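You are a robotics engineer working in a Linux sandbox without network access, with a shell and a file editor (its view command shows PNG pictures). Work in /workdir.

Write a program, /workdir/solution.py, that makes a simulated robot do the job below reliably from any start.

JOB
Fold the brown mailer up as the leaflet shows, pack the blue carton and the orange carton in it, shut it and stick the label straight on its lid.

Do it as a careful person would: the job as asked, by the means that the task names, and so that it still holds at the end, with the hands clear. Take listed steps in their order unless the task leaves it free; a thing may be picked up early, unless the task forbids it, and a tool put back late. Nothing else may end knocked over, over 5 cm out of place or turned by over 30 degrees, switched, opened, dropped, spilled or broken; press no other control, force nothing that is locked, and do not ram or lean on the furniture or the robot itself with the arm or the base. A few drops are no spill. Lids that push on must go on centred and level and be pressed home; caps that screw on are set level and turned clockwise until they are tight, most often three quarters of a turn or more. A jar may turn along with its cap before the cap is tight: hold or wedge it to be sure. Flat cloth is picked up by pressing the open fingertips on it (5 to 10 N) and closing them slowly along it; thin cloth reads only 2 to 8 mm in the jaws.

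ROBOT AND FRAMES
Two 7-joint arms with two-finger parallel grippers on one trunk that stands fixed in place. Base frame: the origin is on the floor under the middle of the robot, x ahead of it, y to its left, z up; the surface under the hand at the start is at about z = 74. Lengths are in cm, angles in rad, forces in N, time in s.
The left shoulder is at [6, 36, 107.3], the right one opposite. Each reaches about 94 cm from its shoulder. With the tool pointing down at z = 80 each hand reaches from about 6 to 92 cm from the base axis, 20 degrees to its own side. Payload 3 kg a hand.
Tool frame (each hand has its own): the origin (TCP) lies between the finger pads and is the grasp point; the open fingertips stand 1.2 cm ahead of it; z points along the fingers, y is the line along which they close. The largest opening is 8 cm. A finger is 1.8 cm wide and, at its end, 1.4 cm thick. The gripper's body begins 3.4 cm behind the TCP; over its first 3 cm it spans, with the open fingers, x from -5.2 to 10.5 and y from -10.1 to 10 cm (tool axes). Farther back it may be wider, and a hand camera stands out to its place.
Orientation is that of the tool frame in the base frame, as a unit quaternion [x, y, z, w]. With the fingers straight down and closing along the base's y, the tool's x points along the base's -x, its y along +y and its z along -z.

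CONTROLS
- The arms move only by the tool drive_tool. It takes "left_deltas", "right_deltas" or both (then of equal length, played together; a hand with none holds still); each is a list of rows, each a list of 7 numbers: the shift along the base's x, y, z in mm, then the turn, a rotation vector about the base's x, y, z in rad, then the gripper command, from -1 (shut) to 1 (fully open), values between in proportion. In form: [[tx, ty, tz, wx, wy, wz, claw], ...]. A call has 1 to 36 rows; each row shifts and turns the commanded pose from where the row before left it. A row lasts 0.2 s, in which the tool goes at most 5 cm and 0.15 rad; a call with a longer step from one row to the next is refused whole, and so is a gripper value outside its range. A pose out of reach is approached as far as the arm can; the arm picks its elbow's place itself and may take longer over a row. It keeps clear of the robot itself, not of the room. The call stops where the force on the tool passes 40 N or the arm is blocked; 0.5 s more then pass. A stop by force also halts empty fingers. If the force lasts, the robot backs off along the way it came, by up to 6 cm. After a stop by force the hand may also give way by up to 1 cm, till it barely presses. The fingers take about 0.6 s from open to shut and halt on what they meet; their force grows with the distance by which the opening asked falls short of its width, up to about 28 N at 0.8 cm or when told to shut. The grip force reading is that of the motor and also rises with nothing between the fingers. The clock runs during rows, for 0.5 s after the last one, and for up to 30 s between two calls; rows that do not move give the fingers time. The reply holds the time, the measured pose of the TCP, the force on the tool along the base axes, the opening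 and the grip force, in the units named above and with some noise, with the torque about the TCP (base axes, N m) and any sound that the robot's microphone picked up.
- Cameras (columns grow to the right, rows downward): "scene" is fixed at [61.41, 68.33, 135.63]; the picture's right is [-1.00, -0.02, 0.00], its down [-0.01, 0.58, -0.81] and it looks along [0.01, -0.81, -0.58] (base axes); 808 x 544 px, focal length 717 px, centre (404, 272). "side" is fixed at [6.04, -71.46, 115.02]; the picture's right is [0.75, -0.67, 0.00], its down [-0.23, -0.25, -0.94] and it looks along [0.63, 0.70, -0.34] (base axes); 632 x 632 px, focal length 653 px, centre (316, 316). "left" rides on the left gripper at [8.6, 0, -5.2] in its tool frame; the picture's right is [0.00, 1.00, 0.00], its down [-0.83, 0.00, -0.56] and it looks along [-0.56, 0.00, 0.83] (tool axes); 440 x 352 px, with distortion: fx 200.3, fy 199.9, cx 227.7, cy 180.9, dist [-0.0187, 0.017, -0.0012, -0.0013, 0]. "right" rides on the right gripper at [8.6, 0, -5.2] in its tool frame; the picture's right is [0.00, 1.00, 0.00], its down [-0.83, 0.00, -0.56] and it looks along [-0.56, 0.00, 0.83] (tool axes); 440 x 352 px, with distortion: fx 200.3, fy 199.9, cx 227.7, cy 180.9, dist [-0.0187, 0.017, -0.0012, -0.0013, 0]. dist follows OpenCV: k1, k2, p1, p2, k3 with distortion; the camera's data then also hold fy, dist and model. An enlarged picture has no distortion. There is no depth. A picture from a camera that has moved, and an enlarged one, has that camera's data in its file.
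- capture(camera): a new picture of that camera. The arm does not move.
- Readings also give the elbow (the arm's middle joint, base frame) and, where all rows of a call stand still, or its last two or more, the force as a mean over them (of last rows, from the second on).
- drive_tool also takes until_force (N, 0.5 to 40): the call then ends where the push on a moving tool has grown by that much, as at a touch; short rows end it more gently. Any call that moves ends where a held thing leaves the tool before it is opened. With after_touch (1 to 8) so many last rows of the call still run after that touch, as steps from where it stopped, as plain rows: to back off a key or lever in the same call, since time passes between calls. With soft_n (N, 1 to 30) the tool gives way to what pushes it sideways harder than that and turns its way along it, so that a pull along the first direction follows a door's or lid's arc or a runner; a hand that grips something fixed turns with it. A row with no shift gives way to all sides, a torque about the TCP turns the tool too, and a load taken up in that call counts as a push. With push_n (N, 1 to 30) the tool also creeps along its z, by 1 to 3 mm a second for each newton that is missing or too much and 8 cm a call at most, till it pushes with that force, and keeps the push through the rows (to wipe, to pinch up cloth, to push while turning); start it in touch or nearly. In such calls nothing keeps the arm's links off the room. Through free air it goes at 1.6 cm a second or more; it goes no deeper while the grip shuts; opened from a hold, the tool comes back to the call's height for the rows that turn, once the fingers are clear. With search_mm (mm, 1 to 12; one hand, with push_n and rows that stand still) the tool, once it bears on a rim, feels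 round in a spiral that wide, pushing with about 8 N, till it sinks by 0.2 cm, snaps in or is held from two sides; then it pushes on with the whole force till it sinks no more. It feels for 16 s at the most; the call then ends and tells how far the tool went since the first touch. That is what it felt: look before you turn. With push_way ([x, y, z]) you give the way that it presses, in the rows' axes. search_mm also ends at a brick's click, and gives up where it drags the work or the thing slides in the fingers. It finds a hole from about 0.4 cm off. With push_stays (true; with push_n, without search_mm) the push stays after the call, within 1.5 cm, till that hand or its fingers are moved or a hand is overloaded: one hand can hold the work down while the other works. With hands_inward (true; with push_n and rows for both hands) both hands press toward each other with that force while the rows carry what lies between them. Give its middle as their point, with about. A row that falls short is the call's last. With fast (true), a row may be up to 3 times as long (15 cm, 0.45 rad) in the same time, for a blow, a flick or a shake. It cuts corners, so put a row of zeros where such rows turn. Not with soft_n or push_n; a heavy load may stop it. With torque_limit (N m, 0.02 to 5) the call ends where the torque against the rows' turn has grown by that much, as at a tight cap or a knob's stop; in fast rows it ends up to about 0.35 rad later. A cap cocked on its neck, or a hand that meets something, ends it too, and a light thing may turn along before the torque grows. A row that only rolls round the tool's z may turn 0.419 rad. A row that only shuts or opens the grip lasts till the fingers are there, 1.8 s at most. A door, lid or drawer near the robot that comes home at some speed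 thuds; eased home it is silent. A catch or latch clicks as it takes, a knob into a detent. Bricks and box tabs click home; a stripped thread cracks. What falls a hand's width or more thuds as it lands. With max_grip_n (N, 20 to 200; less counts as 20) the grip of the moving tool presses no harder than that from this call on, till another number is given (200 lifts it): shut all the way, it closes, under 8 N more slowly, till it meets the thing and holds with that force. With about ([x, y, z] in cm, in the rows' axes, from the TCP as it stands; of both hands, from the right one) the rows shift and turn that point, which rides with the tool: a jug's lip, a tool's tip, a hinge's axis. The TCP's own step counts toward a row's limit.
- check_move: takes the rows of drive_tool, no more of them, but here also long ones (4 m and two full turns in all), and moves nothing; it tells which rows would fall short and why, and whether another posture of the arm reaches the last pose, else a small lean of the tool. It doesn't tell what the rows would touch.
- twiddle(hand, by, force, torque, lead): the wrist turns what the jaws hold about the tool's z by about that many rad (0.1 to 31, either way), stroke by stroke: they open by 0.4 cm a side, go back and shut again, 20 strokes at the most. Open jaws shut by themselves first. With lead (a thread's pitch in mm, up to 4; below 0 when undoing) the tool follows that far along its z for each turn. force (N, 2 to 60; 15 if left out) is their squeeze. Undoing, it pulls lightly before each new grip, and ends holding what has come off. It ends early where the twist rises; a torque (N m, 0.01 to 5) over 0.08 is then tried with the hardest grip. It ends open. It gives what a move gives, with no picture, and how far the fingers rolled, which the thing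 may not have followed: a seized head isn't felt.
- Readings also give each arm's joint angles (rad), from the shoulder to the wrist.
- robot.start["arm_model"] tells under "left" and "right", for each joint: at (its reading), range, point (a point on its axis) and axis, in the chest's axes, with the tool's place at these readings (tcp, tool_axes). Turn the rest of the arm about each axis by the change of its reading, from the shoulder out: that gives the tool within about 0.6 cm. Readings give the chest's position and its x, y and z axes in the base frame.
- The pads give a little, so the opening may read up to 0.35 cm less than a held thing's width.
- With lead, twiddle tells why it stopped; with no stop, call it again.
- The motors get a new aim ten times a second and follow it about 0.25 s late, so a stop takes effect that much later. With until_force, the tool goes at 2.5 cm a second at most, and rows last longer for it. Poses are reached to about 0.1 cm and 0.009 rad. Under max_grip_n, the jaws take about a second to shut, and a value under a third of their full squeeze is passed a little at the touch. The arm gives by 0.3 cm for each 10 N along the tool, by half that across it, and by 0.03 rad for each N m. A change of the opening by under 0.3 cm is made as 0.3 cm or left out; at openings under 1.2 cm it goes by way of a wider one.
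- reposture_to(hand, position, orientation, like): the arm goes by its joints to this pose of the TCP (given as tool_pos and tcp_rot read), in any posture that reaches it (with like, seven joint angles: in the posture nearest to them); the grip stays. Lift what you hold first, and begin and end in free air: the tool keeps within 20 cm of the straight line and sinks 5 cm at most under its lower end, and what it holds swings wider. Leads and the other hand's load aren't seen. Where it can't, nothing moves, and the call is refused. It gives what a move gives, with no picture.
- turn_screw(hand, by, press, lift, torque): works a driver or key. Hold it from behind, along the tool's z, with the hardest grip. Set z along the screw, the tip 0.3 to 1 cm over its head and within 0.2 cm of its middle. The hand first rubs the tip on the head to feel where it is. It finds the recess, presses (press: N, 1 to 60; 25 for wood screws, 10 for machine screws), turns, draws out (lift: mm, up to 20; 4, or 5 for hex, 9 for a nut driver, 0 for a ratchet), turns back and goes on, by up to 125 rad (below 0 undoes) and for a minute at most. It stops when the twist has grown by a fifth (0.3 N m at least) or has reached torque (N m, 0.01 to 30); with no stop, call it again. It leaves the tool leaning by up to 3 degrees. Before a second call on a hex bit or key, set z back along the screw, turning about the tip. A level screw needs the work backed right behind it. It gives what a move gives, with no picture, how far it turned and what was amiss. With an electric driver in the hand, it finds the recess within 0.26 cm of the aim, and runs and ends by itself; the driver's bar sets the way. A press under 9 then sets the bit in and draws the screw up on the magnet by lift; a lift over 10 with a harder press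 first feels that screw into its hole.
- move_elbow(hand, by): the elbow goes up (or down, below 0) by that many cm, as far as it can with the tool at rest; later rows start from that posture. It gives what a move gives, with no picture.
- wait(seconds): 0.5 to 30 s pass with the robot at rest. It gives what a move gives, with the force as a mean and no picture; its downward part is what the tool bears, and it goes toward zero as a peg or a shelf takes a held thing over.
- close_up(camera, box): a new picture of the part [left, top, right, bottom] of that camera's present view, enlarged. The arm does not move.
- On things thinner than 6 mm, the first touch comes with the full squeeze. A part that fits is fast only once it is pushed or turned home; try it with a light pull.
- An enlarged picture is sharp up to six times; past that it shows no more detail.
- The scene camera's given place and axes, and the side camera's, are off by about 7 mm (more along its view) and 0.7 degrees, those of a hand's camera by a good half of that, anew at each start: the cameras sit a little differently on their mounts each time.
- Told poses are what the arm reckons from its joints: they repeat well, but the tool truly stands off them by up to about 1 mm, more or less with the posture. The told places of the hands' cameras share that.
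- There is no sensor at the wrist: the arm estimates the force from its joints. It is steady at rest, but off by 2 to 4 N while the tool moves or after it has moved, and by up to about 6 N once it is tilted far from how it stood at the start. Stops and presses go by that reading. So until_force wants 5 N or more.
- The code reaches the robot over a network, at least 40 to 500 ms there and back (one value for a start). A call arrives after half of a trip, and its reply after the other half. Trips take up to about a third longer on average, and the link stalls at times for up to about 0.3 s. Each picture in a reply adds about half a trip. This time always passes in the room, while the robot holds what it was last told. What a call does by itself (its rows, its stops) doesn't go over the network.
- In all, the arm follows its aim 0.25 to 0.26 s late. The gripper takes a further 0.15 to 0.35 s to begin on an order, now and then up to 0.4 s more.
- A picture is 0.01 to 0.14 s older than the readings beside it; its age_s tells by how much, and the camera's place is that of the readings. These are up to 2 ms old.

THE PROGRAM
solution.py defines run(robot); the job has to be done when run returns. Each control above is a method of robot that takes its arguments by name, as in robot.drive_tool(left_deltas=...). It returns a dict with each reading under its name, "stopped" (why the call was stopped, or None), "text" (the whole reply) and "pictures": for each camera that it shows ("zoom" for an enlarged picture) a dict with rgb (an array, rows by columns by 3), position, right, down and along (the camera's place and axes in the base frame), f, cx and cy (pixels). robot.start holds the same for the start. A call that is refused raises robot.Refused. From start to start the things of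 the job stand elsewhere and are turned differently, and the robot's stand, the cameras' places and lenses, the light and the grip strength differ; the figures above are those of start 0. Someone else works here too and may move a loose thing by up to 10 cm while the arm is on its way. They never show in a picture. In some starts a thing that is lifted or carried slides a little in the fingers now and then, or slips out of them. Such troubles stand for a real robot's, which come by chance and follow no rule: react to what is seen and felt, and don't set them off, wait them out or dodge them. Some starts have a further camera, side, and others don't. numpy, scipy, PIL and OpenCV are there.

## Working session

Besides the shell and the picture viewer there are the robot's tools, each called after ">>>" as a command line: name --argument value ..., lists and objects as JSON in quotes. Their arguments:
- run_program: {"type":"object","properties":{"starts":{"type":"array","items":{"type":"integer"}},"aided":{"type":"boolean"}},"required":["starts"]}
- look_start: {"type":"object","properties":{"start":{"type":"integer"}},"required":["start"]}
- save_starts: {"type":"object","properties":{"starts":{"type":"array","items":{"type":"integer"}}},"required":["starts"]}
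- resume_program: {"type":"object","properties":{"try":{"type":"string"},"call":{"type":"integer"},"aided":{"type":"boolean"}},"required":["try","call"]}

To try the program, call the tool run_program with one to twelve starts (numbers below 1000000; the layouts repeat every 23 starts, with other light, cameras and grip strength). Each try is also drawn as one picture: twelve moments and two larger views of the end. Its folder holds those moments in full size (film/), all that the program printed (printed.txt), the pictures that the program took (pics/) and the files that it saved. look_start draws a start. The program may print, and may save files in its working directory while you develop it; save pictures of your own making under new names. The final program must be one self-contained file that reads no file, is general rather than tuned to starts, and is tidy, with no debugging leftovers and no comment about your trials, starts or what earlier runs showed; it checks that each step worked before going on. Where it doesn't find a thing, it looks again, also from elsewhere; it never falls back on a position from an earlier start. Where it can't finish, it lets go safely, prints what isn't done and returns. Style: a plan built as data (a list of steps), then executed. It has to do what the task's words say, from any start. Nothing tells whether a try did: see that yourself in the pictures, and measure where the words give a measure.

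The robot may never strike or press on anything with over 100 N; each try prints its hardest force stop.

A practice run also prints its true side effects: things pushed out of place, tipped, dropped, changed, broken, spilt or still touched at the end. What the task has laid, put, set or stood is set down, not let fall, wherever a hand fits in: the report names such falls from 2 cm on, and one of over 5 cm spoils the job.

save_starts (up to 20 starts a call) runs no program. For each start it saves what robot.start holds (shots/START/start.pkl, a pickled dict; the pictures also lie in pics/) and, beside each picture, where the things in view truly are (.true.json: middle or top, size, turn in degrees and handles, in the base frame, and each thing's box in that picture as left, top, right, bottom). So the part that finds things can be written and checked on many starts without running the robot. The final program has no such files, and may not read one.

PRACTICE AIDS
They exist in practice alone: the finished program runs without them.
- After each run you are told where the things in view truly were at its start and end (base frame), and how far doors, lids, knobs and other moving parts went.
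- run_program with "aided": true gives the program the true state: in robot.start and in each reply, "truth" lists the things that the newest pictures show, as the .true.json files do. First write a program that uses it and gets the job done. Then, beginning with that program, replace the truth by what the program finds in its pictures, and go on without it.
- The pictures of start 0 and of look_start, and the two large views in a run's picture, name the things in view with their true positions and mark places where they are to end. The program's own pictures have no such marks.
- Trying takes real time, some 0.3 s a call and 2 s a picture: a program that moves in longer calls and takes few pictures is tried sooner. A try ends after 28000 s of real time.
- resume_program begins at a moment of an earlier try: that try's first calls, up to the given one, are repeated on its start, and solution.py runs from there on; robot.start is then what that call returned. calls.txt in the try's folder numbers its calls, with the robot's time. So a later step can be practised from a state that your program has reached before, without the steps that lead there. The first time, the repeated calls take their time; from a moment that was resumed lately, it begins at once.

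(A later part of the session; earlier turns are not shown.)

```bash
cd /workdir && cat src/p1.py src/p2.py src/p4.py
```

```text
"""Fold a mailer box, pack two cartons in it, shut it and stick a label on its lid.

Lengths are in cm, angles in degrees. Most hand poses are written in the frame of
the thing that is worked on. The mailer's frame has its origin on the table under
the middle of the floor panel, x to the right along the long side, y toward the
lid and z up. Poses are written for the right hand and mirrored for the left one.
"""
import math
import re
from collections import namedtuple
from contextlib import suppress
from functools import partial
from itertools import product

import cv2
import numpy as np
from scipy import ndimage
from scipy.spatial.transform import Rotation

HANDS = ("left", "right")
SIGN = {"left": -1, "right": 1}
OTHER = {"left": "right", "right": "left"}
X, Y, Z = np.eye(3)


class Trouble(Exception):
    """A step did not come out as it should."""


# ---------------------------------------------------------------- frames and poses

def vec(*values):
    return np.array(values, float)


def cos_sin(angle):
    return math.cos(math.radians(angle)), math.sin(math.radians(angle))


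def wrap(angle, period=360):
    return (angle + period / 2) % period - period / 2


def about(axis, angle):
    return Rotation.from_rotvec(np.asarray(axis) * math.radians(angle))


def steps(first, last, stride):
    """Evenly spaced values from first to last, at most a stride apart."""
    return np.linspace(first, last, 1 + max(1, math.ceil(abs(last - first) / stride)))


def is_near(state, place, along, across, turned):
    return (abs(state["x"] - place["x"]) < along and abs(state["y"] - place["y"]) < across
            and abs(wrap(state["yaw"] - place["yaw"])) < turned)


def attitude(yaw=0, lean_x=0, lean_y=0):
    """A downward hand turned by yaw, its wrist leaning toward the base's x and y."""
    lean = Rotation.from_rotvec(np.radians([-lean_y, lean_x, 0]))
    return lean * about(Z, yaw) * about(Y, 180)


def yaw_and_lean(hand, rot):
    """The arguments of attitude, with the yaw on the branch this hand's wrist can take."""
    up = -rot.apply(Z)
    across = math.hypot(up[0], up[1])
    lean = up[:2] / max(across, 1e-12) * math.degrees(math.atan2(across, up[2]))
    ahead = -(Rotation.from_rotvec(np.radians([lean[1], -lean[0], 0])) * rot).apply(X)
    middle = 65 * SIGN[hand]
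    return vec(middle + wrap(math.degrees(math.atan2(ahead[1], ahead[0])) - middle), *lean)


class Pose(namedtuple("Pose", "at rot gap")):
    """Place and orientation of the tool, and the opening of its fingers."""

    def shifted(self, x=0, y=0, z=0):
        return self._replace(at=self.at + vec(x, y, z))

    def level(self, z):
        return self._replace(at=vec(self.at[0], self.at[1], z))

    def opened(self, gap):
        return self._replace(gap=gap)

    def turned(self, turn, pivot):
        return Pose(pivot + turn.apply(self.at - pivot), turn * self.rot, self.gap)

    def on(self, hand):
        """A right-hand pose as it is for this hand."""
        if hand == "right":
            return self
        flip = np.diag([-1.0, 1, 1])
        rot = Rotation.from_matrix(flip @ self.rot.as_matrix() @ np.diag([1.0, -1, 1]))
        return Pose(flip @ self.at, rot, self.gap)


class Frame:
    """An upright frame, given by the x, y, z and yaw of a thing's state."""

    def __init__(self, x, y, z, yaw, **_):
        self.origin, self.turn = vec(x, y, z), about(Z, yaw)

    def point(self, points):
        return self.origin + self.turn.apply(points)

    def local_point(self, points):
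        return self.turn.inv().apply(points - self.origin)

    def pose(self, pose):
        return Pose(self.point(pose.at), self.turn * pose.rot, pose.gap)

    def local_pose(self, pose):
        return Pose(self.local_point(pose.at), self.turn.inv() * pose.rot, pose.gap)


# ---------------------------------------------------------------- shapes of the things

CARD = 0.3
CARTON = (4.6, 6.8, 2.2)
LABEL = (5.0, 7.5)
FEEDER_HEIGHT = 7.5

Panel = namedtuple("Panel", "parent hinge axis corners")


def prism(outline, low, high):
    return np.array([(x, y, z) for z in (low, high) for x, y in outline], float)


def rectangle(left, right, front, back):
    return [(left, front), (right, front), (right, back), (left, back)]


def cut_blank():
    """The mailer's convex panels as they lie flat, each hinged to an earlier one."""
    panels = {}

    def add(name, parent, hinge, axis, outline):
        panels[name] = Panel(parent, vec(*hinge, CARD / 2), vec(*axis, 0), prism(outline, 0, CARD))

    add("floor", None, (0, 0), (1, 0), rectangle(-8.87, 8.87, -5.42, 5.42))
    add("front", "floor", (0, -5.42), (-1, 0), rectangle(-8.55, 8.55, -10.7, -5.42))
    add("back", "floor", (0, 5.42), (1, 0), rectangle(-8.55, 8.55, 5.42, 10.7))
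    add("lid", "back", (0, 10.7), (1, 0), rectangle(-7.75, 7.75, 10.7, 21.15))
    tuck = [(7.25, 21.15), (7.25, 23.6), (7.07, 24.5), (6.58, 25.23), (5.85, 25.72), (4.95, 25.9)]
    add("tuck", "lid", (0, 21.15), (1, 0), [(s * x, y) for s in (1, -1) for x, y in tuck])
    ear = [(8.55, 5.7), (13.15, 5.7), (13.55, 6.1), (13.55, 8.9), (11, 10.4), (8.55, 10.5)]
    wing = [(7.75, 20.65), (12.1, 19.05), (12.1, 15.5), (11.1, 13.6), (9.35, 11.6), (7.75, 10.8)]
    inner = [(14.83, -5.2), (20.1, -4.85), (20.1, 4.85), (14.83, 5.2)]
    for side, s in SIGN.items():
        for name, parent, hinge, outline in (
                ("front ear", "front", 8.55, [(x, -y) for x, y in ear]),
                ("back ear", "back", 8.55, ear),
                ("outer", "floor", 8.87, rectangle(8.87, 14.07, -5.55, 5.55)),
                ("top", f"{side} outer", 14.07, rectangle(14.07, 14.83, -5.2, 5.2)),
                ("inner", f"{side} top", 14.83, inner),
                ("wing", "lid", 7.75, wing)):
            add(f"{side} {name}", parent, (s * hinge, 0), (0, -s), [(s * x, y) for x, y in outline])
    return panels


PANELS = cut_blank()


def mailer_solids(state):
    """The corners of every panel in the base frame; the state holds the folds by name."""
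    frame = Frame(state["x"], state["y"], state["z"], state["yaw"])
    placed = {None: (frame.turn.as_matrix(), frame.origin)}
    solids = []
    for name, panel in PANELS.items():
        turn, origin = placed[panel.parent]
        fold = cv2.Rodrigues(panel.axis * math.radians(state.get(name, 0)))[0]
        turn, origin = turn @ fold, origin + turn @ (panel.hinge - fold @ panel.hinge)
        placed[name] = turn, origin
        solids.append(panel.corners @ turn.T + origin)
    return solids


def block(width, length, height):
    """The solids function of a plain block that stands on its frame's origin."""
    corners = prism(rectangle(-width / 2, width / 2, -length / 2, length / 2), 0, height)
    return lambda state: [Frame(**state).point(corners)]



# ---------------------------------------------------------------- finding things

CELL = 0.5
GRID = np.dstack(np.meshgrid(np.arange(25, 115, CELL), np.arange(-70, 60, CELL), indexing="ij"))
STAMP = np.dstack(np.meshgrid(*[np.arange(-48, 48.1, CELL)] * 2, indexing="ij"))


def from_above(views, colour, height):
    """For each cell of a level plane, how many of the views see this colour there."""
    points = np.dstack([GRID, np.full(GRID.shape[:2], height)])
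    votes = np.zeros(GRID.shape[:2], np.float32)
    for view in views:
        pixels = view.project(points)
        votes += view.holds(pixels) & (sample(view.mask(colour).astype(np.float32), pixels) > 0.5)
    return votes


def footprint(solids, grid=GRID):
    mask = np.zeros(grid.shape[:2], np.uint8)
    for corners in solids:
        cells = np.round((corners[:, :2] - grid[0, 0])[:, ::-1] / CELL * 16).astype(np.int32)
        cv2.fillConvexPoly(mask, cv2.convexHull(cells), 1, shift=4)
    return mask > 0


def covered(evidence, solids_of, yaw):
    """For each cell, the sum of the evidence under a shape that stands there."""
    stamp = footprint(solids_of(dict(x=0, y=0, z=0, yaw=yaw)), STAMP)
    margin = min(np.argwhere(stamp).min(), len(stamp) - 1 - np.argwhere(stamp).max())
    stamp = stamp[margin:len(stamp) - margin, margin:len(stamp) - margin].astype(np.float32)
    return cv2.filter2D(evidence.astype(np.float32), -1, stamp, borderType=cv2.BORDER_CONSTANT)


def best_place(layers, yaws, z):
    """The state in which the layers' shapes cover the most of their evidence, and its area."""
    scores = np.array([sum(covered(*layer, yaw) for layer in layers) for yaw in yaws])
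    turn, *cell = np.unravel_index(scores.argmax(), scores.shape)
    x, y = GRID[tuple(cell)]
    return dict(x=x, y=y, z=z, yaw=yaws[turn]), scores.max() * CELL ** 2


def value_at(layer, points):
    return sample(layer.astype(np.float32), (points[..., :2] - GRID[0, 0])[..., ::-1] / CELL)


def closed(mask, size):
    return cv2.morphologyEx(mask.astype(np.uint8), cv2.MORPH_CLOSE, np.ones((size, size))) > 0


def find_table(views, z):
    """The cells of the table top, and the x of its front edge."""
    green = ndimage.binary_opening(from_above(views, "table", z) > 0)
    fronts = GRID[green.argmax(0), 0, 0][green.sum(0) * CELL > 10]
    if len(fronts) * CELL < 30:
        raise Trouble("the table is not in sight")
    edge = np.percentile(fronts, 35) - CELL / 2
    strip = GRID[green & (GRID[..., 0] > edge + 1) & (GRID[..., 0] < edge + 12)]
    right, left = np.percentile(strip[:, 1], [0.5, 99.5])
    return (GRID[..., 0] > edge) & (GRID[..., 1] > right) & (GRID[..., 1] < left), edge


def find_mailer(views, state, swing):
    """Roughly where the mailer is, folded as in this state and turned by up to swing from it."""
    card, table = (from_above(views, colour, state["z"]).clip(0, 1) for colour in ("card", "table"))
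    place, area = best_place([(card - table, lambda place: mailer_solids({**state, **place}))],
                             state["yaw"] + steps(-swing, swing, 5), state["z"])
    if area < 90:
        raise Trouble("the mailer is not in sight")
    return {**state, **place, "yaw": wrap(place["yaw"])}


def likeness(views):
    """The function that scores a mailer's state: card where it has panels, each evenly lit."""
    layers = []
    for view in views:
        card = view.mask("card")
        gain = np.where(ndimage.binary_dilation(card), 1, np.where(view.mask("table"), -1, -0.5))
        layers.append((view, card, gain, np.log(view.hsv[..., 2] + 0.02)))

    def score(state):
        solids, total = mailer_solids(state), 0.0
        for view, card, gain, brightness in layers:
            panels = view.render(solids)
            drawn = panels > 0
            numbers, shades = panels[drawn & card], brightness[drawn & card]
            means = np.bincount(numbers, shades) / np.bincount(numbers).clip(1)
            total += gain[drawn].sum() - (4 * (shades - means[numbers]) ** 2).clip(0, 0.7).sum()
        return total

    return score


def mount_errors(views, hand_error):
    return {(view.camera, i): hand_error * (1 if view.camera in HANDS else 2) for view in views for i in range(6)}


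def fit_mailer(views, state, loose, reaches=(12, 8, 5, 3, 2, 2)):
    """The state refined on the mailer's outline, and the share of the outline that matches."""
    spread = dict(x=1, y=1, yaw=4, **dict.fromkeys(loose, 6)) | mount_errors(views, 0.1)
    fit, match = fit_outline(views, [view.mask("card") for view in views], mailer_solids, state, spread, reaches)
    return {name: fit[name] for name in state}, match


def track_mailer(views, expected, loose):
    """The state that is most like the pictures, where only the pose and the loose folds may differ."""
    score, state = likeness(views), expected

    def merit(trial):
        return score(trial) - sum(min(abs(trial[name] - expected[name]), 40) for name in loose)

    def best(changes):
        return max([state] + [{**state, **change} for change in changes], key=merit)

    def shifts(offsets):
        return [dict(x=state["x"] + x, y=state["y"] + y, yaw=state["yaw"] + 5 * turn) for x, y, turn in offsets]

    state = best([fit_mailer(views, state, loose)[0], *shifts(product(steps(-8, 8, 4), repeat=3))])
    for stride in (1.5, 0.8, 0.4):
        for _ in range(3):
            state = best(shifts(np.vstack([np.eye(3), -np.eye(3)]) * stride))
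        state = best([fit_mailer(views, state, loose)[0]])
        for side in HANDS:
            if f"{side} outer" in loose:
                state = best({f"{side} outer": outer, f"{side} top": bend, f"{side} inner": bend}
                             for outer, bend in product((0, 30, 60, 90), repeat=2))
        for name in loose:
            state = best({name: angle} for angle in np.arange(-30 + 8 * stride, 105, 12))
        state = best([fit_mailer(views, state, loose)[0]])
    return fit_mailer(views, state, loose, (4, 3, 2, 2))


def fit_carton(views, state, spread):
    regions = [closed(~(view.mask("table") | view.mask("card")), 5) for view in views]
    return fit_outline(views, regions, block(*CARTON), state, spread, (10, 6, 4, 3, 3))


def find_carton(views, colour, z, within):
    """Where this carton lies: an island of its size and colour among the given cells."""
    covered_up = from_above(views, "table", z + CARTON[2]) == 0
    tinted = (from_above(views, colour, z + CARTON[2] / 2) > 0) & within
    island = covered_up & within & (ndimage.distance_transform_edt(~tinted) * CELL < 4)
    apron = block(CARTON[0] + 5, CARTON[1] + 5, 0)
    layers = [(island + 0.4 * covered_up, block(*CARTON)), (-0.4 * covered_up, apron)]
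    state, area = best_place(layers, range(-90, 90, 10), z)
    if area < 12:
        raise Trouble(f"the {colour} carton is not in sight")
    return fit_carton(views, state, dict(x=1.5, y=1.5, yaw=15))[0]


def area_seen(views, colour, box, outline, height):
    """How much of this colour shows within a level outline of the mailer's frame, in square cm."""
    cells = footprint([Frame(**box).point(prism(outline, 0, 0))])
    return ((from_above(views, colour, box["z"] + height) > 0) & cells).sum() * CELL ** 2


def feeder_top(label):
    """The top of the feeder on which a label lies, its front end overhanging."""
    return [Frame(**label).point(prism(rectangle(-6, 6, -1.35, 10.45), 0, 0))]


def find_label(views, z, within):
    """Where the label lies on its feeder, searching the given cells."""
    top = z + FEEDER_HEIGHT
    white, dark, green = (from_above(views, c, top) * within for c in ("white", "dark", "table"))
    layers = [(3 * white - dark - green, block(*LABEL, 0)), (dark - 2 * white - green, feeder_top)]
    state, area = best_place(layers, range(-180, 180, 6), top)
    if area < 40:
        raise Trouble("the label is not in sight")
    return state


def fit_label(views, solids_of, state, spread):
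    regions = [ndimage.binary_fill_holes(view.mask("white")) for view in views]
    return fit_outline(views, regions, solids_of, state, spread, (14, 8, 5, 3, 3))
```

```bash
cd /workdir && cat src/p3.py src/p6.py; grep -n "def slide" -A 24 runs/075_start153/solution.py
```

```text
# ---------------------------------------------------------------- pictures

COLOURS = {  # ranges of hue, saturation and brightness in a white-balanced picture
    "card": ((20, 55), (0.2, 0.66), (0.08, 1.5)),
    "table": ((135, 190), (0.3, 1.0), (0.08, 1.5)),
    "orange": ((5, 28), (0.58, 1.0), (0.15, 1.5)),
    "blue": ((205, 240), (0.35, 1.0), (0.3, 1.5)),
    "white": ((0, 360), (0.0, 0.16), (0.55, 1.5)),
    "dark": ((0, 360), (0.0, 0.45), (0.0, 0.45)),
}
NEAR = 6.0
EDGE_FRINGE = 0.4  # pixels by which a blurred border seems to lie inside the true one


def sample(image, pixels):
    """The image's values at these pixels, interpolated."""
    flat = np.ascontiguousarray(pixels, np.float32).reshape(-1, pixels.shape[-2], 2)
    values = cv2.remap(image, flat, None, cv2.INTER_LINEAR, borderMode=cv2.BORDER_REPLICATE)
    return values.reshape(pixels.shape[:-1] + image.shape[2:])


def blobs(mask, least):
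    """The mask's connected patches of at least so many pixels, the largest first."""
    count, labels, stats, _ = cv2.connectedComponentsWithStats(mask.astype(np.uint8))
    order = sorted(range(1, count), key=lambda i: -stats[i, cv2.CC_STAT_AREA])
    return [labels == i for i in order if stats[i, cv2.CC_STAT_AREA] >= least]


def hull_of(mask):
    filled = np.zeros(mask.shape, np.uint8)
    return cv2.fillConvexPoly(filled, cv2.convexHull(cv2.findNonZero(mask.astype(np.uint8))), 1) > 0


class View:
    """A picture, freed of distortion and colour cast, and the camera that took it."""

    def __init__(self, camera, picture, mount=np.zeros(6)):
        self.camera, self.mount = camera, mount
        self.focal = vec(picture["f"], picture.get("fy", picture["f"]))
        self.centre = vec(picture["cx"], picture["cy"]) - 0.5
        self.position = vec(*picture["position"])
        self.axes = np.array([picture["right"], picture["down"], picture["along"]], float)
        rgb = picture["rgb"].astype(np.float32) / 255
        if "dist" in picture:
            lens = np.vstack([np.c_[np.diag(self.focal), self.centre], Z])
            maps = cv2.initUndistortRectifyMap(lens, vec(*picture["dist"]), None, lens,
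                                               rgb.shape[1::-1], cv2.CV_32FC1)
            rgb = cv2.remap(rgb, *maps, cv2.INTER_LINEAR, borderMode=cv2.BORDER_REPLICATE)
        _, saturation, value = cv2.split(cv2.cvtColor(rgb, cv2.COLOR_RGB2HSV))
        greys = rgb[(saturation < 0.2) & (value > 0.25) & (value < 0.95)]
        if len(greys) > 500:
            rgb = rgb / np.median(greys / greys.mean(1, keepdims=True), 0)
        self.rgb = cv2.GaussianBlur(rgb, (0, 0), 0.6)
        self.hsv = cv2.cvtColor(self.rgb, cv2.COLOR_RGB2HSV)
        self.size = vec(*rgb.shape[1::-1])

    def mask(self, colour):
        low, high = np.array(COLOURS[colour]).T
        return ((self.hsv >= low) & (self.hsv <= high)).all(2)

    def placement(self, error=0):
        """The camera's position and axes, its mount being off by a shift and a turn."""
        mount = self.mount + error
        turn = cv2.Rodrigues(np.radians(mount[3:]))[0]
        return self.position + mount[:3] @ self.axes, turn.T @ self.axes

    def project(self, points, error=0):
        position, axes = self.placement(error)
        local = (points - position) @ axes.T
        return self.centre + self.focal * local[..., :2] / np.maximum(local[..., 2:], NEAR)

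    def on_plane(self, pixels, height):
        """Where the rays through these pixels meet a level plane."""
        position, axes = self.placement()
        flat = (pixels - self.centre) / self.focal
        rays = np.concatenate([flat, np.ones(flat.shape[:-1] + (1,))], -1) @ axes
        return position + rays * (height - position[2]) / np.minimum(rays[..., 2:], -1e-3)

    def holds(self, pixels, border=3):
        return ((pixels >= border) & (pixels <= self.size - 1 - border)).all(-1)

    def draw(self, solids):
        mask = np.zeros(self.rgb.shape[:2], np.uint8)
        for corners in solids:
            hull = cv2.convexHull(np.round(self.project(corners) * 16).astype(np.int32))
            cv2.fillConvexPoly(mask, hull, 1, shift=4)
        return mask

    def render(self, panels):
        """For each pixel, which of these thin solids is the nearest there, counting from 1."""
        position, axes = self.placement()
        numbers, nearest = np.zeros(self.rgb.shape[:2], np.uint8), np.full(self.rgb.shape[:2], 999, np.float32)
        for number, corners in enumerate(panels, 1):
            mask, local = self.draw([corners]), (corners - position) @ axes.T
            left, top, width, height = cv2.boundingRect(mask)
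            pixels = np.argwhere(mask[top:top + height, left:left + width]) + [top, left]
            normal = local[len(local) // 2] - local[0]
            facing = (pixels[:, ::-1] - self.centre) / self.focal @ normal[:2] + normal[2]
            depth = np.clip(local.mean(0) @ normal / facing, local[:, 2].min(), local[:, 2].max())
            seen = depth < nearest[tuple(pixels.T)]
            numbers[tuple(pixels[seen].T)], nearest[tuple(pixels[seen].T)] = number, depth[seen]
        return numbers

    def outline(self, solids, error=0):
        """Samples along the solids' common silhouette: corner pairs, shares and normals."""
        drawn = self.draw(solids).astype(np.float32)
        rows, first = [], 0
        for corners in solids:
            pixels = self.project(corners, error)
            ring = cv2.convexHull(pixels.astype(np.float32), returnPoints=False).ravel()
            for a, b in zip(ring, np.roll(ring, -1)):
                along = pixels[b] - pixels[a]
                length = np.linalg.norm(along)
                if 5 < length < 2000:
                    normal = vec(along[1], -along[0]) / length
                    rows += [(first + a, first + b, share, *normal)
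                             for share in steps(2 / length, 1 - 2 / length, 3 / length)]
            first += len(corners)
        rows = np.array(rows).reshape(-1, 5)
        edges = Edges(rows[:, 0].astype(int), rows[:, 1].astype(int), rows[:, 2:3], rows[:, 3:])
        at = edges.pixels(self.project(np.vstack(solids), error))
        outside = at[:, None] + edges.normal[:, None] * vec(2.5, 4.5)[:, None]
        keep = self.holds(at, 5) & (sample(drawn, outside).max(1) < 0.3) if len(at) else []
        return Edges(*(part[keep] for part in edges))


class Edges(namedtuple("Edges", "first second share normal")):
    def pixels(self, corner_pixels):
        return corner_pixels[self.first] * (1 - self.share) + corner_pixels[self.second] * self.share


def edge_offsets(view, inside, at, normal, reach):
    """How far along each normal the region really ends, or nan where it does not."""
    along = np.arange(-reach, reach + 0.1, 0.5)
    profile = sample(inside, at[:, None] + normal[:, None] * along[:, None])
    ends = (profile[:, :-1] >= 0.5) & (profile[:, 1:] < 0.5)
    distance = np.where(ends, np.abs(along[:-1] + 0.25), np.inf)
    rough = along[distance.argmin(1)] + 0.25
    span = np.arange(-2.75, 2.8, 0.5)
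    colours = sample(view.rgb, at[:, None] + normal[:, None] * (rough[:, None] + span)[..., None])
    tint = colours - colours.mean(2, keepdims=True)
    near, far = tint[:, :2].mean(1), tint[:, -2:].mean(1)
    contrast = np.maximum(((near - far) ** 2).sum(1), 1e-6)
    share = ((tint - far[:, None]) * (near - far)[:, None]).sum(2) / contrast[:, None]
    return np.where(ends.any(1), rough + (share.clip(0, 1).mean(1) - 0.5) * 6 + EDGE_FRINGE, np.nan)


def fit_outline(views, regions, solids_of, state, spread, reaches=(8, 5, 3, 2, 2)):
    """Adjust the state until the model's silhouette lies on the regions' borders.

    spread names the free values and how far each may be off; a name (camera, i) is
    one of the six errors of that camera's mount. Returns the new state and the
    share of the silhouette that was found where the model has it.
    """
    names, prior = list(spread), np.array([state.get(name, 0.0) for name in spread])
    sigma, values, matched = np.array(list(spread.values()), float), prior.copy(), 0.0
    regions = [region.astype(np.float32) for region in regions]

    def error(trial, view):
        return np.array([trial.get((view.camera, i), 0.0) for i in range(6)])

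    for reach in reaches:
        trials = [{**state, **dict(zip(names, values + nudge))}
                  for nudge in [0, *np.diag(sigma) * 0.01]]
        solids = [solids_of(trial) for trial in trials]
        slopes, misses = [], []
        for view, region in zip(views, regions):
            edges = view.outline(solids[0], error(trials[0], view))
            if len(edges.first):
                at = np.array([edges.pixels(view.project(np.vstack(corners), error(trial, view)))
                               for trial, corners in zip(trials, solids)])
                slopes.append(((at[1:] - at[0]) * edges.normal).sum(2).T / 0.01)
                misses.append(edge_offsets(view, region, at[0], edges.normal, reach))
        if not misses:
            break
        slopes, misses = np.vstack(slopes), np.concatenate(misses)
        found = np.isfinite(misses)
        slopes, misses, change = slopes[found], misses[found], np.zeros(len(names))
        for _ in range(4):
            weights = 0.5 / (1 + ((misses - slopes @ change) / (reach / 4)) ** 2) ** 2
            change = np.linalg.solve(slopes.T * weights @ slopes + np.eye(len(names)),
                                     slopes.T * weights @ misses + (prior - values) / sigma)
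        values = values + change * sigma
        matched = (np.abs(misses - slopes @ change) < 1.2).sum() / len(found)
    return {**state, **dict(zip(names, values))}, matched



# ---------------------------------------------------------------- hand poses for the folds
# All in the mailer's frame and for the right hand. A fold is 0 when flat and 90 when upright.

FLOOR_EDGE = 5.42
LID_HINGE = vec(0, 5.42, 5.43)
OUTER, INNER = -1, 1


def stance(yaw=0, out=0, back=0):
    """A downward hand, camera in front at yaw 0 and outside at 90, leaning out and back."""
    return about(Z, 90) * attitude(yaw, back, -out)


def fingertips(gap, fingers=(OUTER, INNER), thickness=1.35):
    """The corners of these fingers' end blocks, in the tool frame."""
    return np.array([(x, finger * (gap / 2 + y), z) for finger in fingers
                     for x in (-0.9, 0.9) for y in (0, thickness) for z in (-0.4, 1.2)])


def touching(point, normal, rot, gap=0, corners=None, soft=0.3):
    """The pose in which the foremost of these corners rest on a plane, near the point."""
    corners = rot.apply(fingertips(gap) if corners is None else corners)
    heights = corners @ normal
    weights = np.exp((heights.min() - heights) / soft)
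    contact = weights @ corners / weights.sum()
    return Pose(point - contact + normal * (contact @ normal - heights.min()), rot, gap)


def on_wall(end, fold, x, reach):
    """A point on the outside of the front (end -1) or back (end 1) wall, and its normal."""
    c, s = cos_sin(fold)
    normal = vec(0, end * s, -c)
    return vec(x, end * (FLOOR_EDGE + reach * c), CARD / 2 + reach * s) + normal * CARD / 2, normal


def on_lid(fold, x, reach, inward=0):
    c, s = cos_sin(fold)
    return LID_HINGE + vec(x, -reach * s - inward * c, reach * c - inward * s)


def on_card(x, y, rot):
    """Open fingertips on a panel that lies flat."""
    return touching(vec(x, y, CARD), Z, rot, 8)


HOME = Pose(vec(24, 0, 20), stance(90, out=20), 8)
SIDEWAYS = stance(-90, out=68)
ON_FLOOR = on_card(0, -0.8, stance(back=-8))
ON_FLAP = on_card(17, 0, stance(90, out=24))


def ramp(fold):
    """Closed fingers that raise the overhanging front wall from below."""
    lean = np.interp(fold, [40, 110], [25, 35])
    rot = stance(back=-lean)
    if fold < 90 - lean:
        depth = np.interp(fold, [0, 60], [2.2, 1.5])
        return Pose(on_wall(-1, fold, 3, 5.28)[0] - rot.apply([-0.9, 0, 1.2 - depth]), rot, 0)
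    return touching(*on_wall(-1, fold, 3, np.interp(fold, [65, 110], [4.05, 4.2])), rot)


def wall_grip(x, fold=88, out=0):
    """Fingers shut on the front wall."""
    c, s = cos_sin(fold)
    return Pose(vec(x, -FLOOR_EDGE - 4 * c, CARD / 2 + 4 * s),
                about(X, 90 - fold) * stance(90, out), 0)


SIDE_GRIP = wall_grip(6, out=24)


def behind_lid(fold):
    """Closed fingers that raise the back wall, first by the lid's wing, then close to the lid's hinge."""
    x, reach, swing, out, yaw = (np.interp(fold, [55, 90, 110, 125, 146], values) for values in (
        [10.4, 10, 8, 7, 6.5], [11.9, 11, 9, 7.6, 6.5], [0, 20, 30, 35, 40], [68, 65, 50, 42, 30], [-90, -50, -22, -5, 28]))
    return touching(*on_wall(1, fold, x, reach), about(Z, swing) * stance(yaw, out))


def on_ear(end, fold, wall):
    """A finger that sweeps the front (end -1) or back (end 1) ear inward."""
    wall = np.interp(fold, [0, 25, 75, 105, 150], [wall, 90, 88, wall + 2, wall])
    (cw, sw), (c, s) = cos_sin(wall), cos_sin(fold)
    up, inward = vec(0, end * cw, sw), vec(0, -end * sw, cw)
    along, normal = c * X + s * inward, s * X - c * inward
    if end < 0:
        rot, gap, corners = stance(0, 17, -3), 0, fingertips(0)
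        height = np.interp(fold, [30, 105, 150], [1.7, 2.6, 2.2])
    else:
        rot = stance(np.interp(fold, [0, 25, 55, 85, 145], [62, 50, 33, 23, 13]),
                     np.interp(fold, [0, 25, 55, 100], [29, 24, 15, 10]),
                     -np.interp(fold, [0, 25, 100, 145], [13, 19, 16, 18]))
        gap, corners, height = 8, fingertips(8, [OUTER]), 2.2
    point = vec(8.55, end * FLOOR_EDGE, CARD / 2) + (height + 0.7) * up + 3.6 * along
    pose = touching(point + normal * CARD / 2, normal, rot, gap, corners, 0.6)
    return pose.level(height - CARD / 2 - rot.apply(corners)[:, 2].min())


def on_flap(turn, reach, y):
    """A point on the outside of the inner wall, once that has turned so far, and its normal."""
    def heading(angle):
        c, s = cos_sin(angle)
        return vec(c, 0, s)

    outer, normal = min(turn, 90), heading(turn - 90)
    crease = vec(8.87, y, CARD / 2) + 5.2 * heading(outer) + 0.76 * heading((outer + turn) / 2)
    return crease + reach * heading(turn) + normal * CARD / 2, normal


def flap_hook(turn):
    """The outer finger under the side flap, raising it and bending it over the ears."""
    rot = stance(out=np.interp(turn, [0, 65, 110, 180], [42, 22, 18, 20]))
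    gap = np.interp(turn, [30, 90], [4.5, 2.2])
    reach = np.interp(turn, [0, 90, 130, 180], [3.7, 3.8, 3.6, 3.1])
    return touching(*on_flap(turn, reach, -0.6), rot, gap, fingertips(gap, [OUTER], 0.7))


def flap_roll(turn):
    """The inner finger rolls the inner wall down while the outer one backs the outer wall."""
    rot, gap = stance(out=np.interp(turn, [80, 120, 190, 250], [22, 14, 12, 0])), 3.0
    contact = on_flap(turn, np.interp(turn, [220, 260], [3.7, 3.05]), -0.4)
    for _ in range(6):
        pose = touching(*contact, rot, gap, fingertips(gap, [INNER]), 0.4)
        pad = (pose.at + rot.apply(fingertips(gap, [OUTER], 0.7)))[:, 0].min()
        gap = max(gap + np.interp(turn, [185, 220], [9.8, 9.1]) - pad, 4.6 if turn < 190 else 1.1)
    return pose


def astride_side(x, out, gap):
    """Fingers on both faces of a doubled side wall."""
    return Pose(vec(x, -0.4, 3.1), stance(out=out), gap)


def lid_nudge(way, lean):
    """Closed fingers that push the upright lid forward (way 1) or backward (-1) by its wing."""
    return touching(on_lid(way * lean, 9.7, 7.8, -way * CARD / 2),
                    on_lid(way * lean, 0, 0, -way) - LID_HINGE, stance(90, out=26))


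def on_wing(fold):
    """The front finger of a sideways hand, sweeping the wing forward."""
    lid = np.interp(fold, [-5, 10, 70, 100, 130], [-5, 5, 2, -6, -10])
    c, s = cos_sin(fold)
    normal = s * X - c * (on_lid(lid, 0, 0, 1) - LID_HINGE)
    point = on_lid(lid, 7.75 + 3.2 * c, 6.6, 3.2 * s) + normal * CARD / 2
    return touching(point, normal, SIDEWAYS, 7, fingertips(7, [OUTER]), 0.5)


def wing_squeeze(gap):
    """Both fingers squeeze the folded wing against the lid."""
    return Pose(vec(6.1, on_lid(-6, 0, 6.6, (gap - CARD) / 2)[1], on_wing(140).at[2]), SIDEWAYS, gap)


def on_tuck(lid, fold, reach):
    """A point on the outside of the tuck flap, and its normal."""
    c, s = cos_sin(lid + fold)
    normal = vec(0, c, s)
    return on_lid(lid, 0, 10.45) + reach * vec(0, -s, c) + normal * CARD / 2, normal


def tuck_grip(lid, fold):
    """Fingers shut on the tuck flap, their tips near its crease."""
    point, normal = on_tuck(lid, fold, 1.7)
    return Pose(point - normal * CARD / 2 - X, stance(90, back=-lid - fold), 0)


def on_tuck_edge(lid, fold):
    """The palm on the tuck flap's free edge."""
    rot = stance(90, back=-np.interp(fold, [20, 90], [0, 10]))
    return Pose(on_tuck(lid, fold, 4.7)[0] + vec(-1, 0.6, 0) + 3.55 * rot.apply(Z), rot, 8)


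def steer(lid, fold, lean=None):
    """The front fingertip on the tuck flap, the back one on the lid or, with lean, above it."""
    tip = on_tuck(lid, fold, 2.7)[0]
    span = on_lid(lid, 0, 5, -CARD / 2) - tip
    lean = math.degrees(math.atan2(-span[2], span[1])) if lean is None else lean
    gap, (c, s) = np.linalg.norm(span), cos_sin(lean)
    return Pose(tip + vec(-1, gap / 2 * c + 1.2 * s, 1.2 * c - gap / 2 * s), stance(90, back=lean), gap)


def lid_push(lid):
    """The back fingertip alone pushes the lid down."""
    return Pose(on_lid(lid, -1, 5, -CARD / 2) + vec(0, -4, 1.2), stance(90), 8)


BACKSTOP = touching(vec(5.3, 5.57, 4.1), Y, about(Z, 22) * SIDEWAYS, soft=0.1)


def label_laying(share, x, hang, lean=38):
    """The label's free end touches the shut lid at share 0; at 1 it lies on it."""
    c, s = cos_sin(lean)
    top, clearance = LID_HINGE[2] + CARD / 2, 1.2 * c + 1.35 * s + 0.15
    end = LABEL[1] / 2 - 0.2
    first = vec(x, end - hang * s, top + hang * c)
    last = vec(x, end - hang + clearance / c * (1 - s), top + clearance)
    return Pose(first + (last - first) * share, about(X, lean) * stance(90), 0)


def dab(x, y):
    """Closed fingers that come from the back and side and rest on the shut lid."""
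    return touching(vec(x, y, LID_HINGE[2] + CARD / 2), Z, about(Z, 35) * stance(90, out=52))
826:def slide_route(box, site):
827-    """The flat mailer's states as it is first shifted, then turned on the spot, to the site."""
828-    start, end = (Frame(**state).point(SPIN_CENTRE) for state in (box, site))
829-    shifts = steps(0, 1, 1.5 / max(np.linalg.norm(end - start), 0.1))
830-    turns = steps(0, wrap(site["yaw"] - box["yaw"]), 4)[1:]
831-    marks = [(start + (end - start) * share, box["yaw"]) for share in shifts]
832-    marks += [(end, box["yaw"] + turn) for turn in turns]
833-    return [dict(zip("xyz", centre - about(Z, yaw).apply(SPIN_CENTRE)), yaw=yaw) for centre, yaw in marks]
834-
835-
836:def slide_sweep(box, site):
837-    flat = np.vstack([panel.corners for panel in PANELS.values()])
838-    return footprint([Frame(**state).point(flat) for state in slide_route(box, site)])
839-
840-
841-def closing_place(bench):
842-    """The place nearest to the bench at which the left hand reaches over the upright lid."""
843-    return dict(bench, y=max(bench["y"], -10))
844-
845-
846-def carton_keep_out(site, bench):
847-    """Where no carton may lie: in the way of the folding, or to be fetched past the upright lid."""
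848-    lid = Frame(**bench).point([12, 6, 0])[:2] - shoulder("right")
849-    out = GRID - shoulder("right")
850-    reach = np.linalg.norm(out, axis=2)
851-    along, beside = out @ lid / reach, out @ [lid[1], -lid[0]] / reach
852-    return (swept(EDGE_LOW_SWEEP, site) | swept(CARRY_SWEEP, site, bench) | swept(BENCH_LOW_SWEEP, bench)
853-            | ((along < reach) & (beside < 6)) | (reach > 83) | (reach < 35))
854-
855-
856-def carton_with(margin):
857-    return block(CARTON[0] + 2 * margin, CARTON[1] + 2 * margin, CARTON[2])
858-
859-
860-def lies_clear(carton, keep_out):
--
1200:    def slide(self):
1201-        """Cage the flat mailer between two fingertips and slide it toward the table's edge."""
1202-        cage, route = choose_slide(self.box, self.site, self.edge, room_left(self.obstacles))
1203-
1204-        def poses(states, slack):
1205-            holds = {hand: in_nook(states, *hold, slack) for hand, hold in cage.items()}
1206-            return {hand: [hold._replace(at=at) for at in hold.at] for hand, hold in holds.items()}
1207-
1208-        self.arms.move({hand: [pose.shifted(z=17), pose.shifted(z=9)] for hand, (pose,) in poses(route[:1], 0.9).items()})
1209-        self.confirm(*cage)
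1210-        self.arms.move({hand: [pose.shifted(z=0.7)] for hand, (pose,) in poses([self.box], 0.9).items()}, 12)
1211-        rises = {}
1212-        for hand, (pose,) in poses([self.box], 0.9).items():
1213-            self.arms.feel(hand, pose.shifted(z=-1.5))
1214-            rises[hand] = self.arms.pose(hand).at[2] - pose.at[2] + 0.12
1215-            self.arms.move({hand: [pose.shifted(z=rises[hand])]})
1216-        if np.ptp(list(rises.values())) > 0.27:
1217-            raise Trouble("a finger has landed on the mailer")
1218-        self.arms.move({hand: [pose.shifted(z=rises[hand]) for pose in way + poses(route[-1:], 0.7)[hand]]
1219-                        for hand, way in poses(route, 0.2).items()}, 9)
1220-        self.box.update(route[-1])
1221-
1222-    def fold_front(self):
1223-        """Fold the overhanging front wall well past upright, so that it springs back to upright."""
1224-        hand = "right" if self.box["y"] > 0 else "left"
```

```bash
cd /workdir && cat t45.py; cat lg.py; cat dev.py; ls runs | tail -20; cat ds.py | head -60
```

```text
from ds import *
ims=[]
for f in sorted(glob.glob('runs/076_*/cap_*.pk')):
    d=load(f)
    if d['where']=='take_label':
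        v=views_of(d)[-1]; t=d['truth'].get('label'); print(f[5:],{k:round(float(x),1) for k,x in d['label'].items()},t['centre'],t['yaw'],t.get('tilt'))
        im=overlay(v); cv2.putText(im,f[14:25],(5,15),0,.5,(255,0,0)); ims.append(im)
sheet(ims[:12],4)
"""lg.py RUN [from] [to] : compact log; from/to are call numbers; 's' = summary"""
import sys,glob,re
for d in sorted(glob.glob(f'runs/{sys.argv[1]}*')):
    a=sys.argv[2:]; summary=a[:1]==['s']; lo,hi=(0,9999) if summary else ([int(x) for x in a]+[0,9999][len(a):]); n=0; print('#####',d[5:]); pend=None
    for l in open(d+'/log.txt'):
        l=l.rstrip(); m=re.match(r'(\d+) \d+s ',l)
        if m: n=int(m[1])
        if not lo<=n<=hi: continue
        l=re.sub(r'STOP stopped in row (\d+) \((\w)\w+ hand\): the force on the tool changed.*',r'touch',l)
        l=re.sub(r'stopped in row (\d+) \((\w)\w+ hand\): the force on the tool passed.*',r'40N row\1 \2',l)
        l=re.sub(r'np.float64\(([^)]*)\)',r'\1',l); l=re.sub(r' \d+s ',' ',l,count=1) if m else l; l=re.sub(r'(hold_down|take_wall|go_home|let_go|set_down|leave_wall|pick):\d+<\w+',r'\1',l)
        if l.startswith('=='): pend=l; continue
        if m and not re.search('STOP|reach|HEARD|REFUSED',l) and (summary or '=' not in l): continue
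        if l.startswith('PRINT Could') and '40N' in l or summary and l.endswith('touch'): continue
        if pend: print(pend); pend=None
        print(l.replace('w8.0','').replace('w0.0','')[:200])

# ======================================================== development hooks (never in the final file)
import pickle, base64, zlib, sys, time, traceback
np.set_printoptions(precision=2, suppress=True, linewidth=220)
TRACE = open('trace.pk', 'wb')
LOG = open('log.txt', 'w', buffering=1)
def log(*a): print(*a, file=LOG)
LONG = {'front': 'front wall', 'back': 'back wall', 'lid': 'lid', 'tuck': 'tuck flap'}
SHORT = {'front': 'fw', 'back': 'bw', 'lid': 'l', 'tuck': 'tf'}
for _s in HANDS:
    for _k, _v, _a in (('front ear',) * 2 + ('fe',), ('back ear',) * 2 + ('be',), ('outer', 'outer wall', 'o'), ('top', 'wall top', 't'), ('inner', 'inner wall', 'i'), ('wing', 'lid wing', 'w')):
        LONG[f'{_s} {_k}'] = f'{_s} {_v}'; SHORT[f'{_s} {_k}'] = _s[0].upper() + _a
class Spy:
    def __init__(s, robot):
        s.r, s.start, s.Refused, s.n, s.truth, s.said, s.pics = robot, robot.start, robot.Refused, 0, {}, {}, []
        s.note(robot.start)
    def note(s, r):
        s.t = r.get('t', getattr(s, 't', 0))
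        for t in r.get('truth') or []: s.truth[t['name'].replace('brown mailer ', '')] = dict(t, t=s.t)
    def folds(s): return {k: s.truth[v]['now'] for k, v in LONG.items() if v in s.truth}
    def state(s, name, z=74):
        t = s.truth[name]; return dict(x=t['centre'][0], y=t['centre'][1], z=z, yaw=t['yaw'])
    def __getattr__(s, name):
        f = getattr(s.r, name)
        def g(**kw):
            s.n += 1; fr = sys._getframe(1); where = []
            while fr:
                if isinstance(fr.f_locals.get('self'), Job) and fr.f_code.co_name not in ('move', 'capture', '<listcomp>', '<dictcomp>'): where.append(f'{fr.f_code.co_name}:{fr.f_lineno}')
                fr = fr.f_back
            try: r = f(**kw)
            except s.Refused as e: log(s.n, 'REFUSED', where[:2], e); raise
            s.note(r); txt = ''
            pickle.dump(dict(n=s.n, where=where, kw=kw, r={k: v for k, v in r.items() if k not in ('pictures', 'truth', 'text')}), TRACE); TRACE.flush()
            if name in ('capture', 'close_up'): s.pics.append((kw['camera'], next(iter(r['pictures'].values())), s.n))
            else:
                for h in HANDS:
                    if h + '_deltas' in kw or kw.get('hand') == h or np.linalg.norm(r[h + '_ft_force']) > 8:
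                        txt += f" {h[0].upper()}{np.round(r[h + '_ft_force']).astype(int).tolist()}w{r[h + '_grip_width']:.1f}".replace(', ', ',')
            now = {SHORT[k]: round(v) for k, v in s.folds().items()}
            for k, a in (('brown mailer', 'M'), ('blue carton', 'B'), ('orange carton', 'O'), ('label', 'Lb')):
                if k in s.truth:
                    m = s.truth[k]; now[a] = f"({m['centre'][0]},{m['centre'][1]},{m['centre'][2] - 74:.1f},{m['yaw']:.0f}" + (f",t{m['tilt']}" if m.get('tilt') else '') + ')'
            ch = ' '.join(f'{k}={v}' for k, v in now.items() if s.said.get(k, 0) != v); s.said = now
            short = [l for l in r['text'].split('\n') if 'out of reach' in l]
            if txt or ch or name not in ('capture', 'close_up'):
                log(f"{s.n} {s.t:.0f}s {'<'.join(where[:2])}{txt} {ch}", *([f"STOP {r['stopped']}"] if r['stopped'] else []), *short, *([f"HEARD {r['heard']}"] if r.get('heard') else []))
            if r['stopped'] and ('its limit' in r['stopped'] or 'blocked' in r['stopped']) and CFG.get('stoppics', 1):
                for c in ('scene', 'side'):
                    with suppress(s.Refused): s.r.capture(camera=c); s.n += 1
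            return r
        return g
def err(s, t, per=360): return vec(s['x'] - t['x'], s['y'] - t['y'], wrap(s['yaw'] - t['yaw'], per))
def save(name, **d): open(name, 'wb').write(zlib.compress(pickle.dumps(d), 1))

class Dev(Job):
    def dump(s, tag, **more):
        r = s.robot; save(f'{tag}_{r.n:03d}.pk', pics=r.pics, truth=r.truth, mounts=s.mounts, step=getattr(s, 'title', ''), reading={k: v for k, v in s.arms.reading.items() if k != 'pictures'}, **more); r.pics = []
    def capture(s, camera):
        t0 = s.robot.t; view = Job.capture(s, camera)
        if sys._getframe(1).f_code.co_name in ('pick', 'find_again', 'take_label', 'stick_label'): s.dump('cap', expected=dict(s.box), cartons=s.cartons, label=s.label, t0=t0, where=sys._getframe(1).f_code.co_name)
        return view
    def survey(s):
        try: Job.survey(s)
        finally: s.dump('survey')
        r = s.robot
        if 'brown mailer' in r.truth:
            log('SURVEY box', err(s.box, r.state('brown mailer')), *[err(s.cartons[c], r.state(c + ' carton'), 180) for c in s.cartons if c + ' carton' in r.truth], 'label', err(s.label, r.state('label')) if 'label' in r.truth else None)
        log('  site', s.site, 'bench', s.bench['x'])
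    def confirm(s, *hands):
        r = s.robot; r.pics = []; expected = dict(s.box); t0 = r.t
        try: Job.confirm(s, *hands)
        finally:
            s.dump('conf', expected=expected, found=dict(s.box), t0=t0)
        if r.truth.get('brown mailer', {}).get('t', -1) >= t0:
            e = err(s.box, r.state('brown mailer'))
            if np.abs(e / [.3, .3, 1.5]).max() > 1: log('CONFIRM err', e)
            if CFG.get('truth', 0) and np.abs(e[:2]).max() > 1: raise Trouble('the mailer has moved')
    def look(s):
        r = s.robot; expected = dict(s.box); r.pics = []; t0 = r.t
        try: Job.look(s)
        finally:
            if CFG.get('scene', 1): s.capture('scene')
            s.dump('look', expected=expected, found=dict(s.box), t0=t0)
        if 'brown mailer' in r.truth:
            folds = {k: v for k, v in r.folds().items() if r.truth[LONG[k]]['t'] >= t0}; true = {**r.state('brown mailer'), **folds}
            def show(k): d = s.box.get(k, 0) - true[k]; return f"{SHORT[k]}={true[k]:.0f}" + (f"({d:+.0f})" if abs(d) > 4 and not CFG.get('truth', 0) else '')
            log('LOOK', f'{r.t:.0f}s err', err(s.box, true), ' '.join(show(k) for k in folds if abs(true[k] - s.shown.get(k, 0)) > 2.5 or abs(s.box.get(k, 0) - true[k]) > 6)); s.shown = {**s.shown, **folds}
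            if CFG.get('truth', 0): s.box.update(true)
        else: log('LOOK', f'{r.t:.0f}s', ' '.join(f'{SHORT.get(k, k)}={v:.{int(k in "xy")}f}' for k, v in s.box.items() if k not in s.locked and k != 'z' and (k in 'xy' or abs(v - s.shown.get(k, 0)) > 2.5))); s.shown = dict(s.box)
    shown = {}
    if CFG.get('truth', 0):
        def is_packed(s, c): return np.abs(Frame(**s.box).local_point(vec(*s.robot.truth[c + ' carton']['centre'])) - [0, 0, 1.4]).clip(0).dot([1 / 9, 1 / 5, 1]) < 1.3
        def label_is_on(s): return 'label' in s.robot.truth and np.linalg.norm(Frame(**s.box).local_point(vec(*s.robot.truth['label']['centre'])) - [3, 0, 5.6]) < 2
def run(robot):
    spy = Spy(robot)
    if 'left_tool_pos' not in spy.start: spy.start = {**robot.wait(seconds=.5), 'pictures': {}}
    job = Dev(spy); plan = make_plan(job); first = 0
    if 'state' in CFG:
        st = pickle.loads(zlib.decompress(base64.b64decode(CFG['state']))); first = st['step']; spy.n = st['n'] + 1; spy.truth = {**st['truth'], **spy.truth}
        spy.said = {}; job.__dict__.update(st['job'])
        job.title = 'resume'; job.look()
        if 'after' in CFG: exec(CFG['after'], globals(), dict(job=job))
    for number, step in list(enumerate(plan))[first:CFG.get('upto', 99)]:
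        job.title = step.title; log(f'== {number} {step.title} (call {spy.n})')
        save(f'state_{number:02d}.pk', step=number, n=spy.n, truth=spy.truth, job={k: v for k, v in job.__dict__.items() if k not in ('robot', 'arms', 'views')}, aim={h: tuple(p) for h, p in job.arms.aim.items()})
        try: carry_out(job, step._replace(tries=min(step.tries, CFG.get('tries', 99)) if step.tries <= 3 else step.tries))
        except Trouble as trouble:
            log('GAVE UP', step.title, trouble); print('GAVE UP', step.title, trouble); return
        except Exception: log(traceback.format_exc()); print('CRASH'); return
    save(f'state_{number + 1:02d}.pk', step=number + 1, n=spy.n, truth=spy.truth, job={k: v for k, v in job.__dict__.items() if k not in ('robot', 'arms', 'views')}, aim={h: tuple(p) for h, p in job.arms.aim.items()})
    log('END', spy.t); print('END')
_print = print
def print(*a, **k):
    if 'file' not in k: _print('PRINT', *a, file=LOG)
    if 'file' in k or not str(a[0]).startswith('Could'): _print(*a, **k)
074_start130
074_start132
074_start133
074_start134
075_start138
075_start143
075_start144
075_start147
075_start151
075_start153
075_start155
075_start157
076_start162
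076_start164
076_start166
076_start169
076_start173
076_start178
076_start179
076_start181
"""dataset helpers"""
import sys,pickle,glob,zlib,time
for f in sorted(glob.glob('src/p*.py')): exec(compile(open(f).read(),f,'exec'))
np.set_printoptions(precision=2,suppress=True,linewidth=220)
LONG = {'front': 'front wall', 'back': 'back wall', 'lid': 'lid', 'tuck': 'tuck flap'}
SHORT = {'front': 'fw', 'back': 'bw', 'lid': 'l', 'tuck': 'tf'}
for _s in HANDS:
    for _k, _v, _a in (('front ear',) * 2 + ('fe',), ('back ear',) * 2 + ('be',), ('outer', 'outer wall', 'o'), ('top', 'wall top', 't'), ('inner', 'inner wall', 'i'), ('wing', 'lid wing', 'w')):
        LONG[f'{_s} {_k}'] = f'{_s} {_v}'; SHORT[f'{_s} {_k}'] = _s[0].upper() + _a
def load(f): return pickle.loads(zlib.decompress(open(f,'rb').read()))
def thing(d,name,z=74):
    t=d['truth'][name]; return dict(x=t['centre'][0],y=t['centre'][1],z=z,yaw=t['yaw'])
def true_box(d): return {**thing(d,'brown mailer'),**{k:d['truth'][v]['now'] for k,v in LONG.items() if v in d['truth']}}
def views_of(d,cams=None): return [View(c,p,d['mounts'].get(c,np.zeros(6))) for c,p,n in d['pics'] if cams is None or c in cams]
def overlay(v,solids=None,scale=1,col=(255,0,255),im=None):
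    if im is None: im=cv2.resize((v.rgb.clip(0,1)*255).astype(np.uint8),None,fx=scale,fy=scale,interpolation=cv2.INTER_CUBIC)
    for c in solids or []:
        h=cv2.convexHull(np.round(((v.project(c)+.5)*scale-.5)*16).astype(np.int32)); cv2.polylines(im,[h],True,col,1,cv2.LINE_AA,4)
    return im
def sheet(ims,cols,name='v/a.png'):
    H=max(i.shape[0] for i in ims); W=max(i.shape[1] for i in ims)
    ims=[cv2.copyMakeBorder(i,0,H-i.shape[0],0,W-i.shape[1],0) for i in ims]; ims+=[ims[0]*0]*(-len(ims)%cols)
    cv2.imwrite(name,np.vstack([np.hstack(ims[i:i+cols]) for i in range(0,len(ims),cols)])[...,::-1])
```

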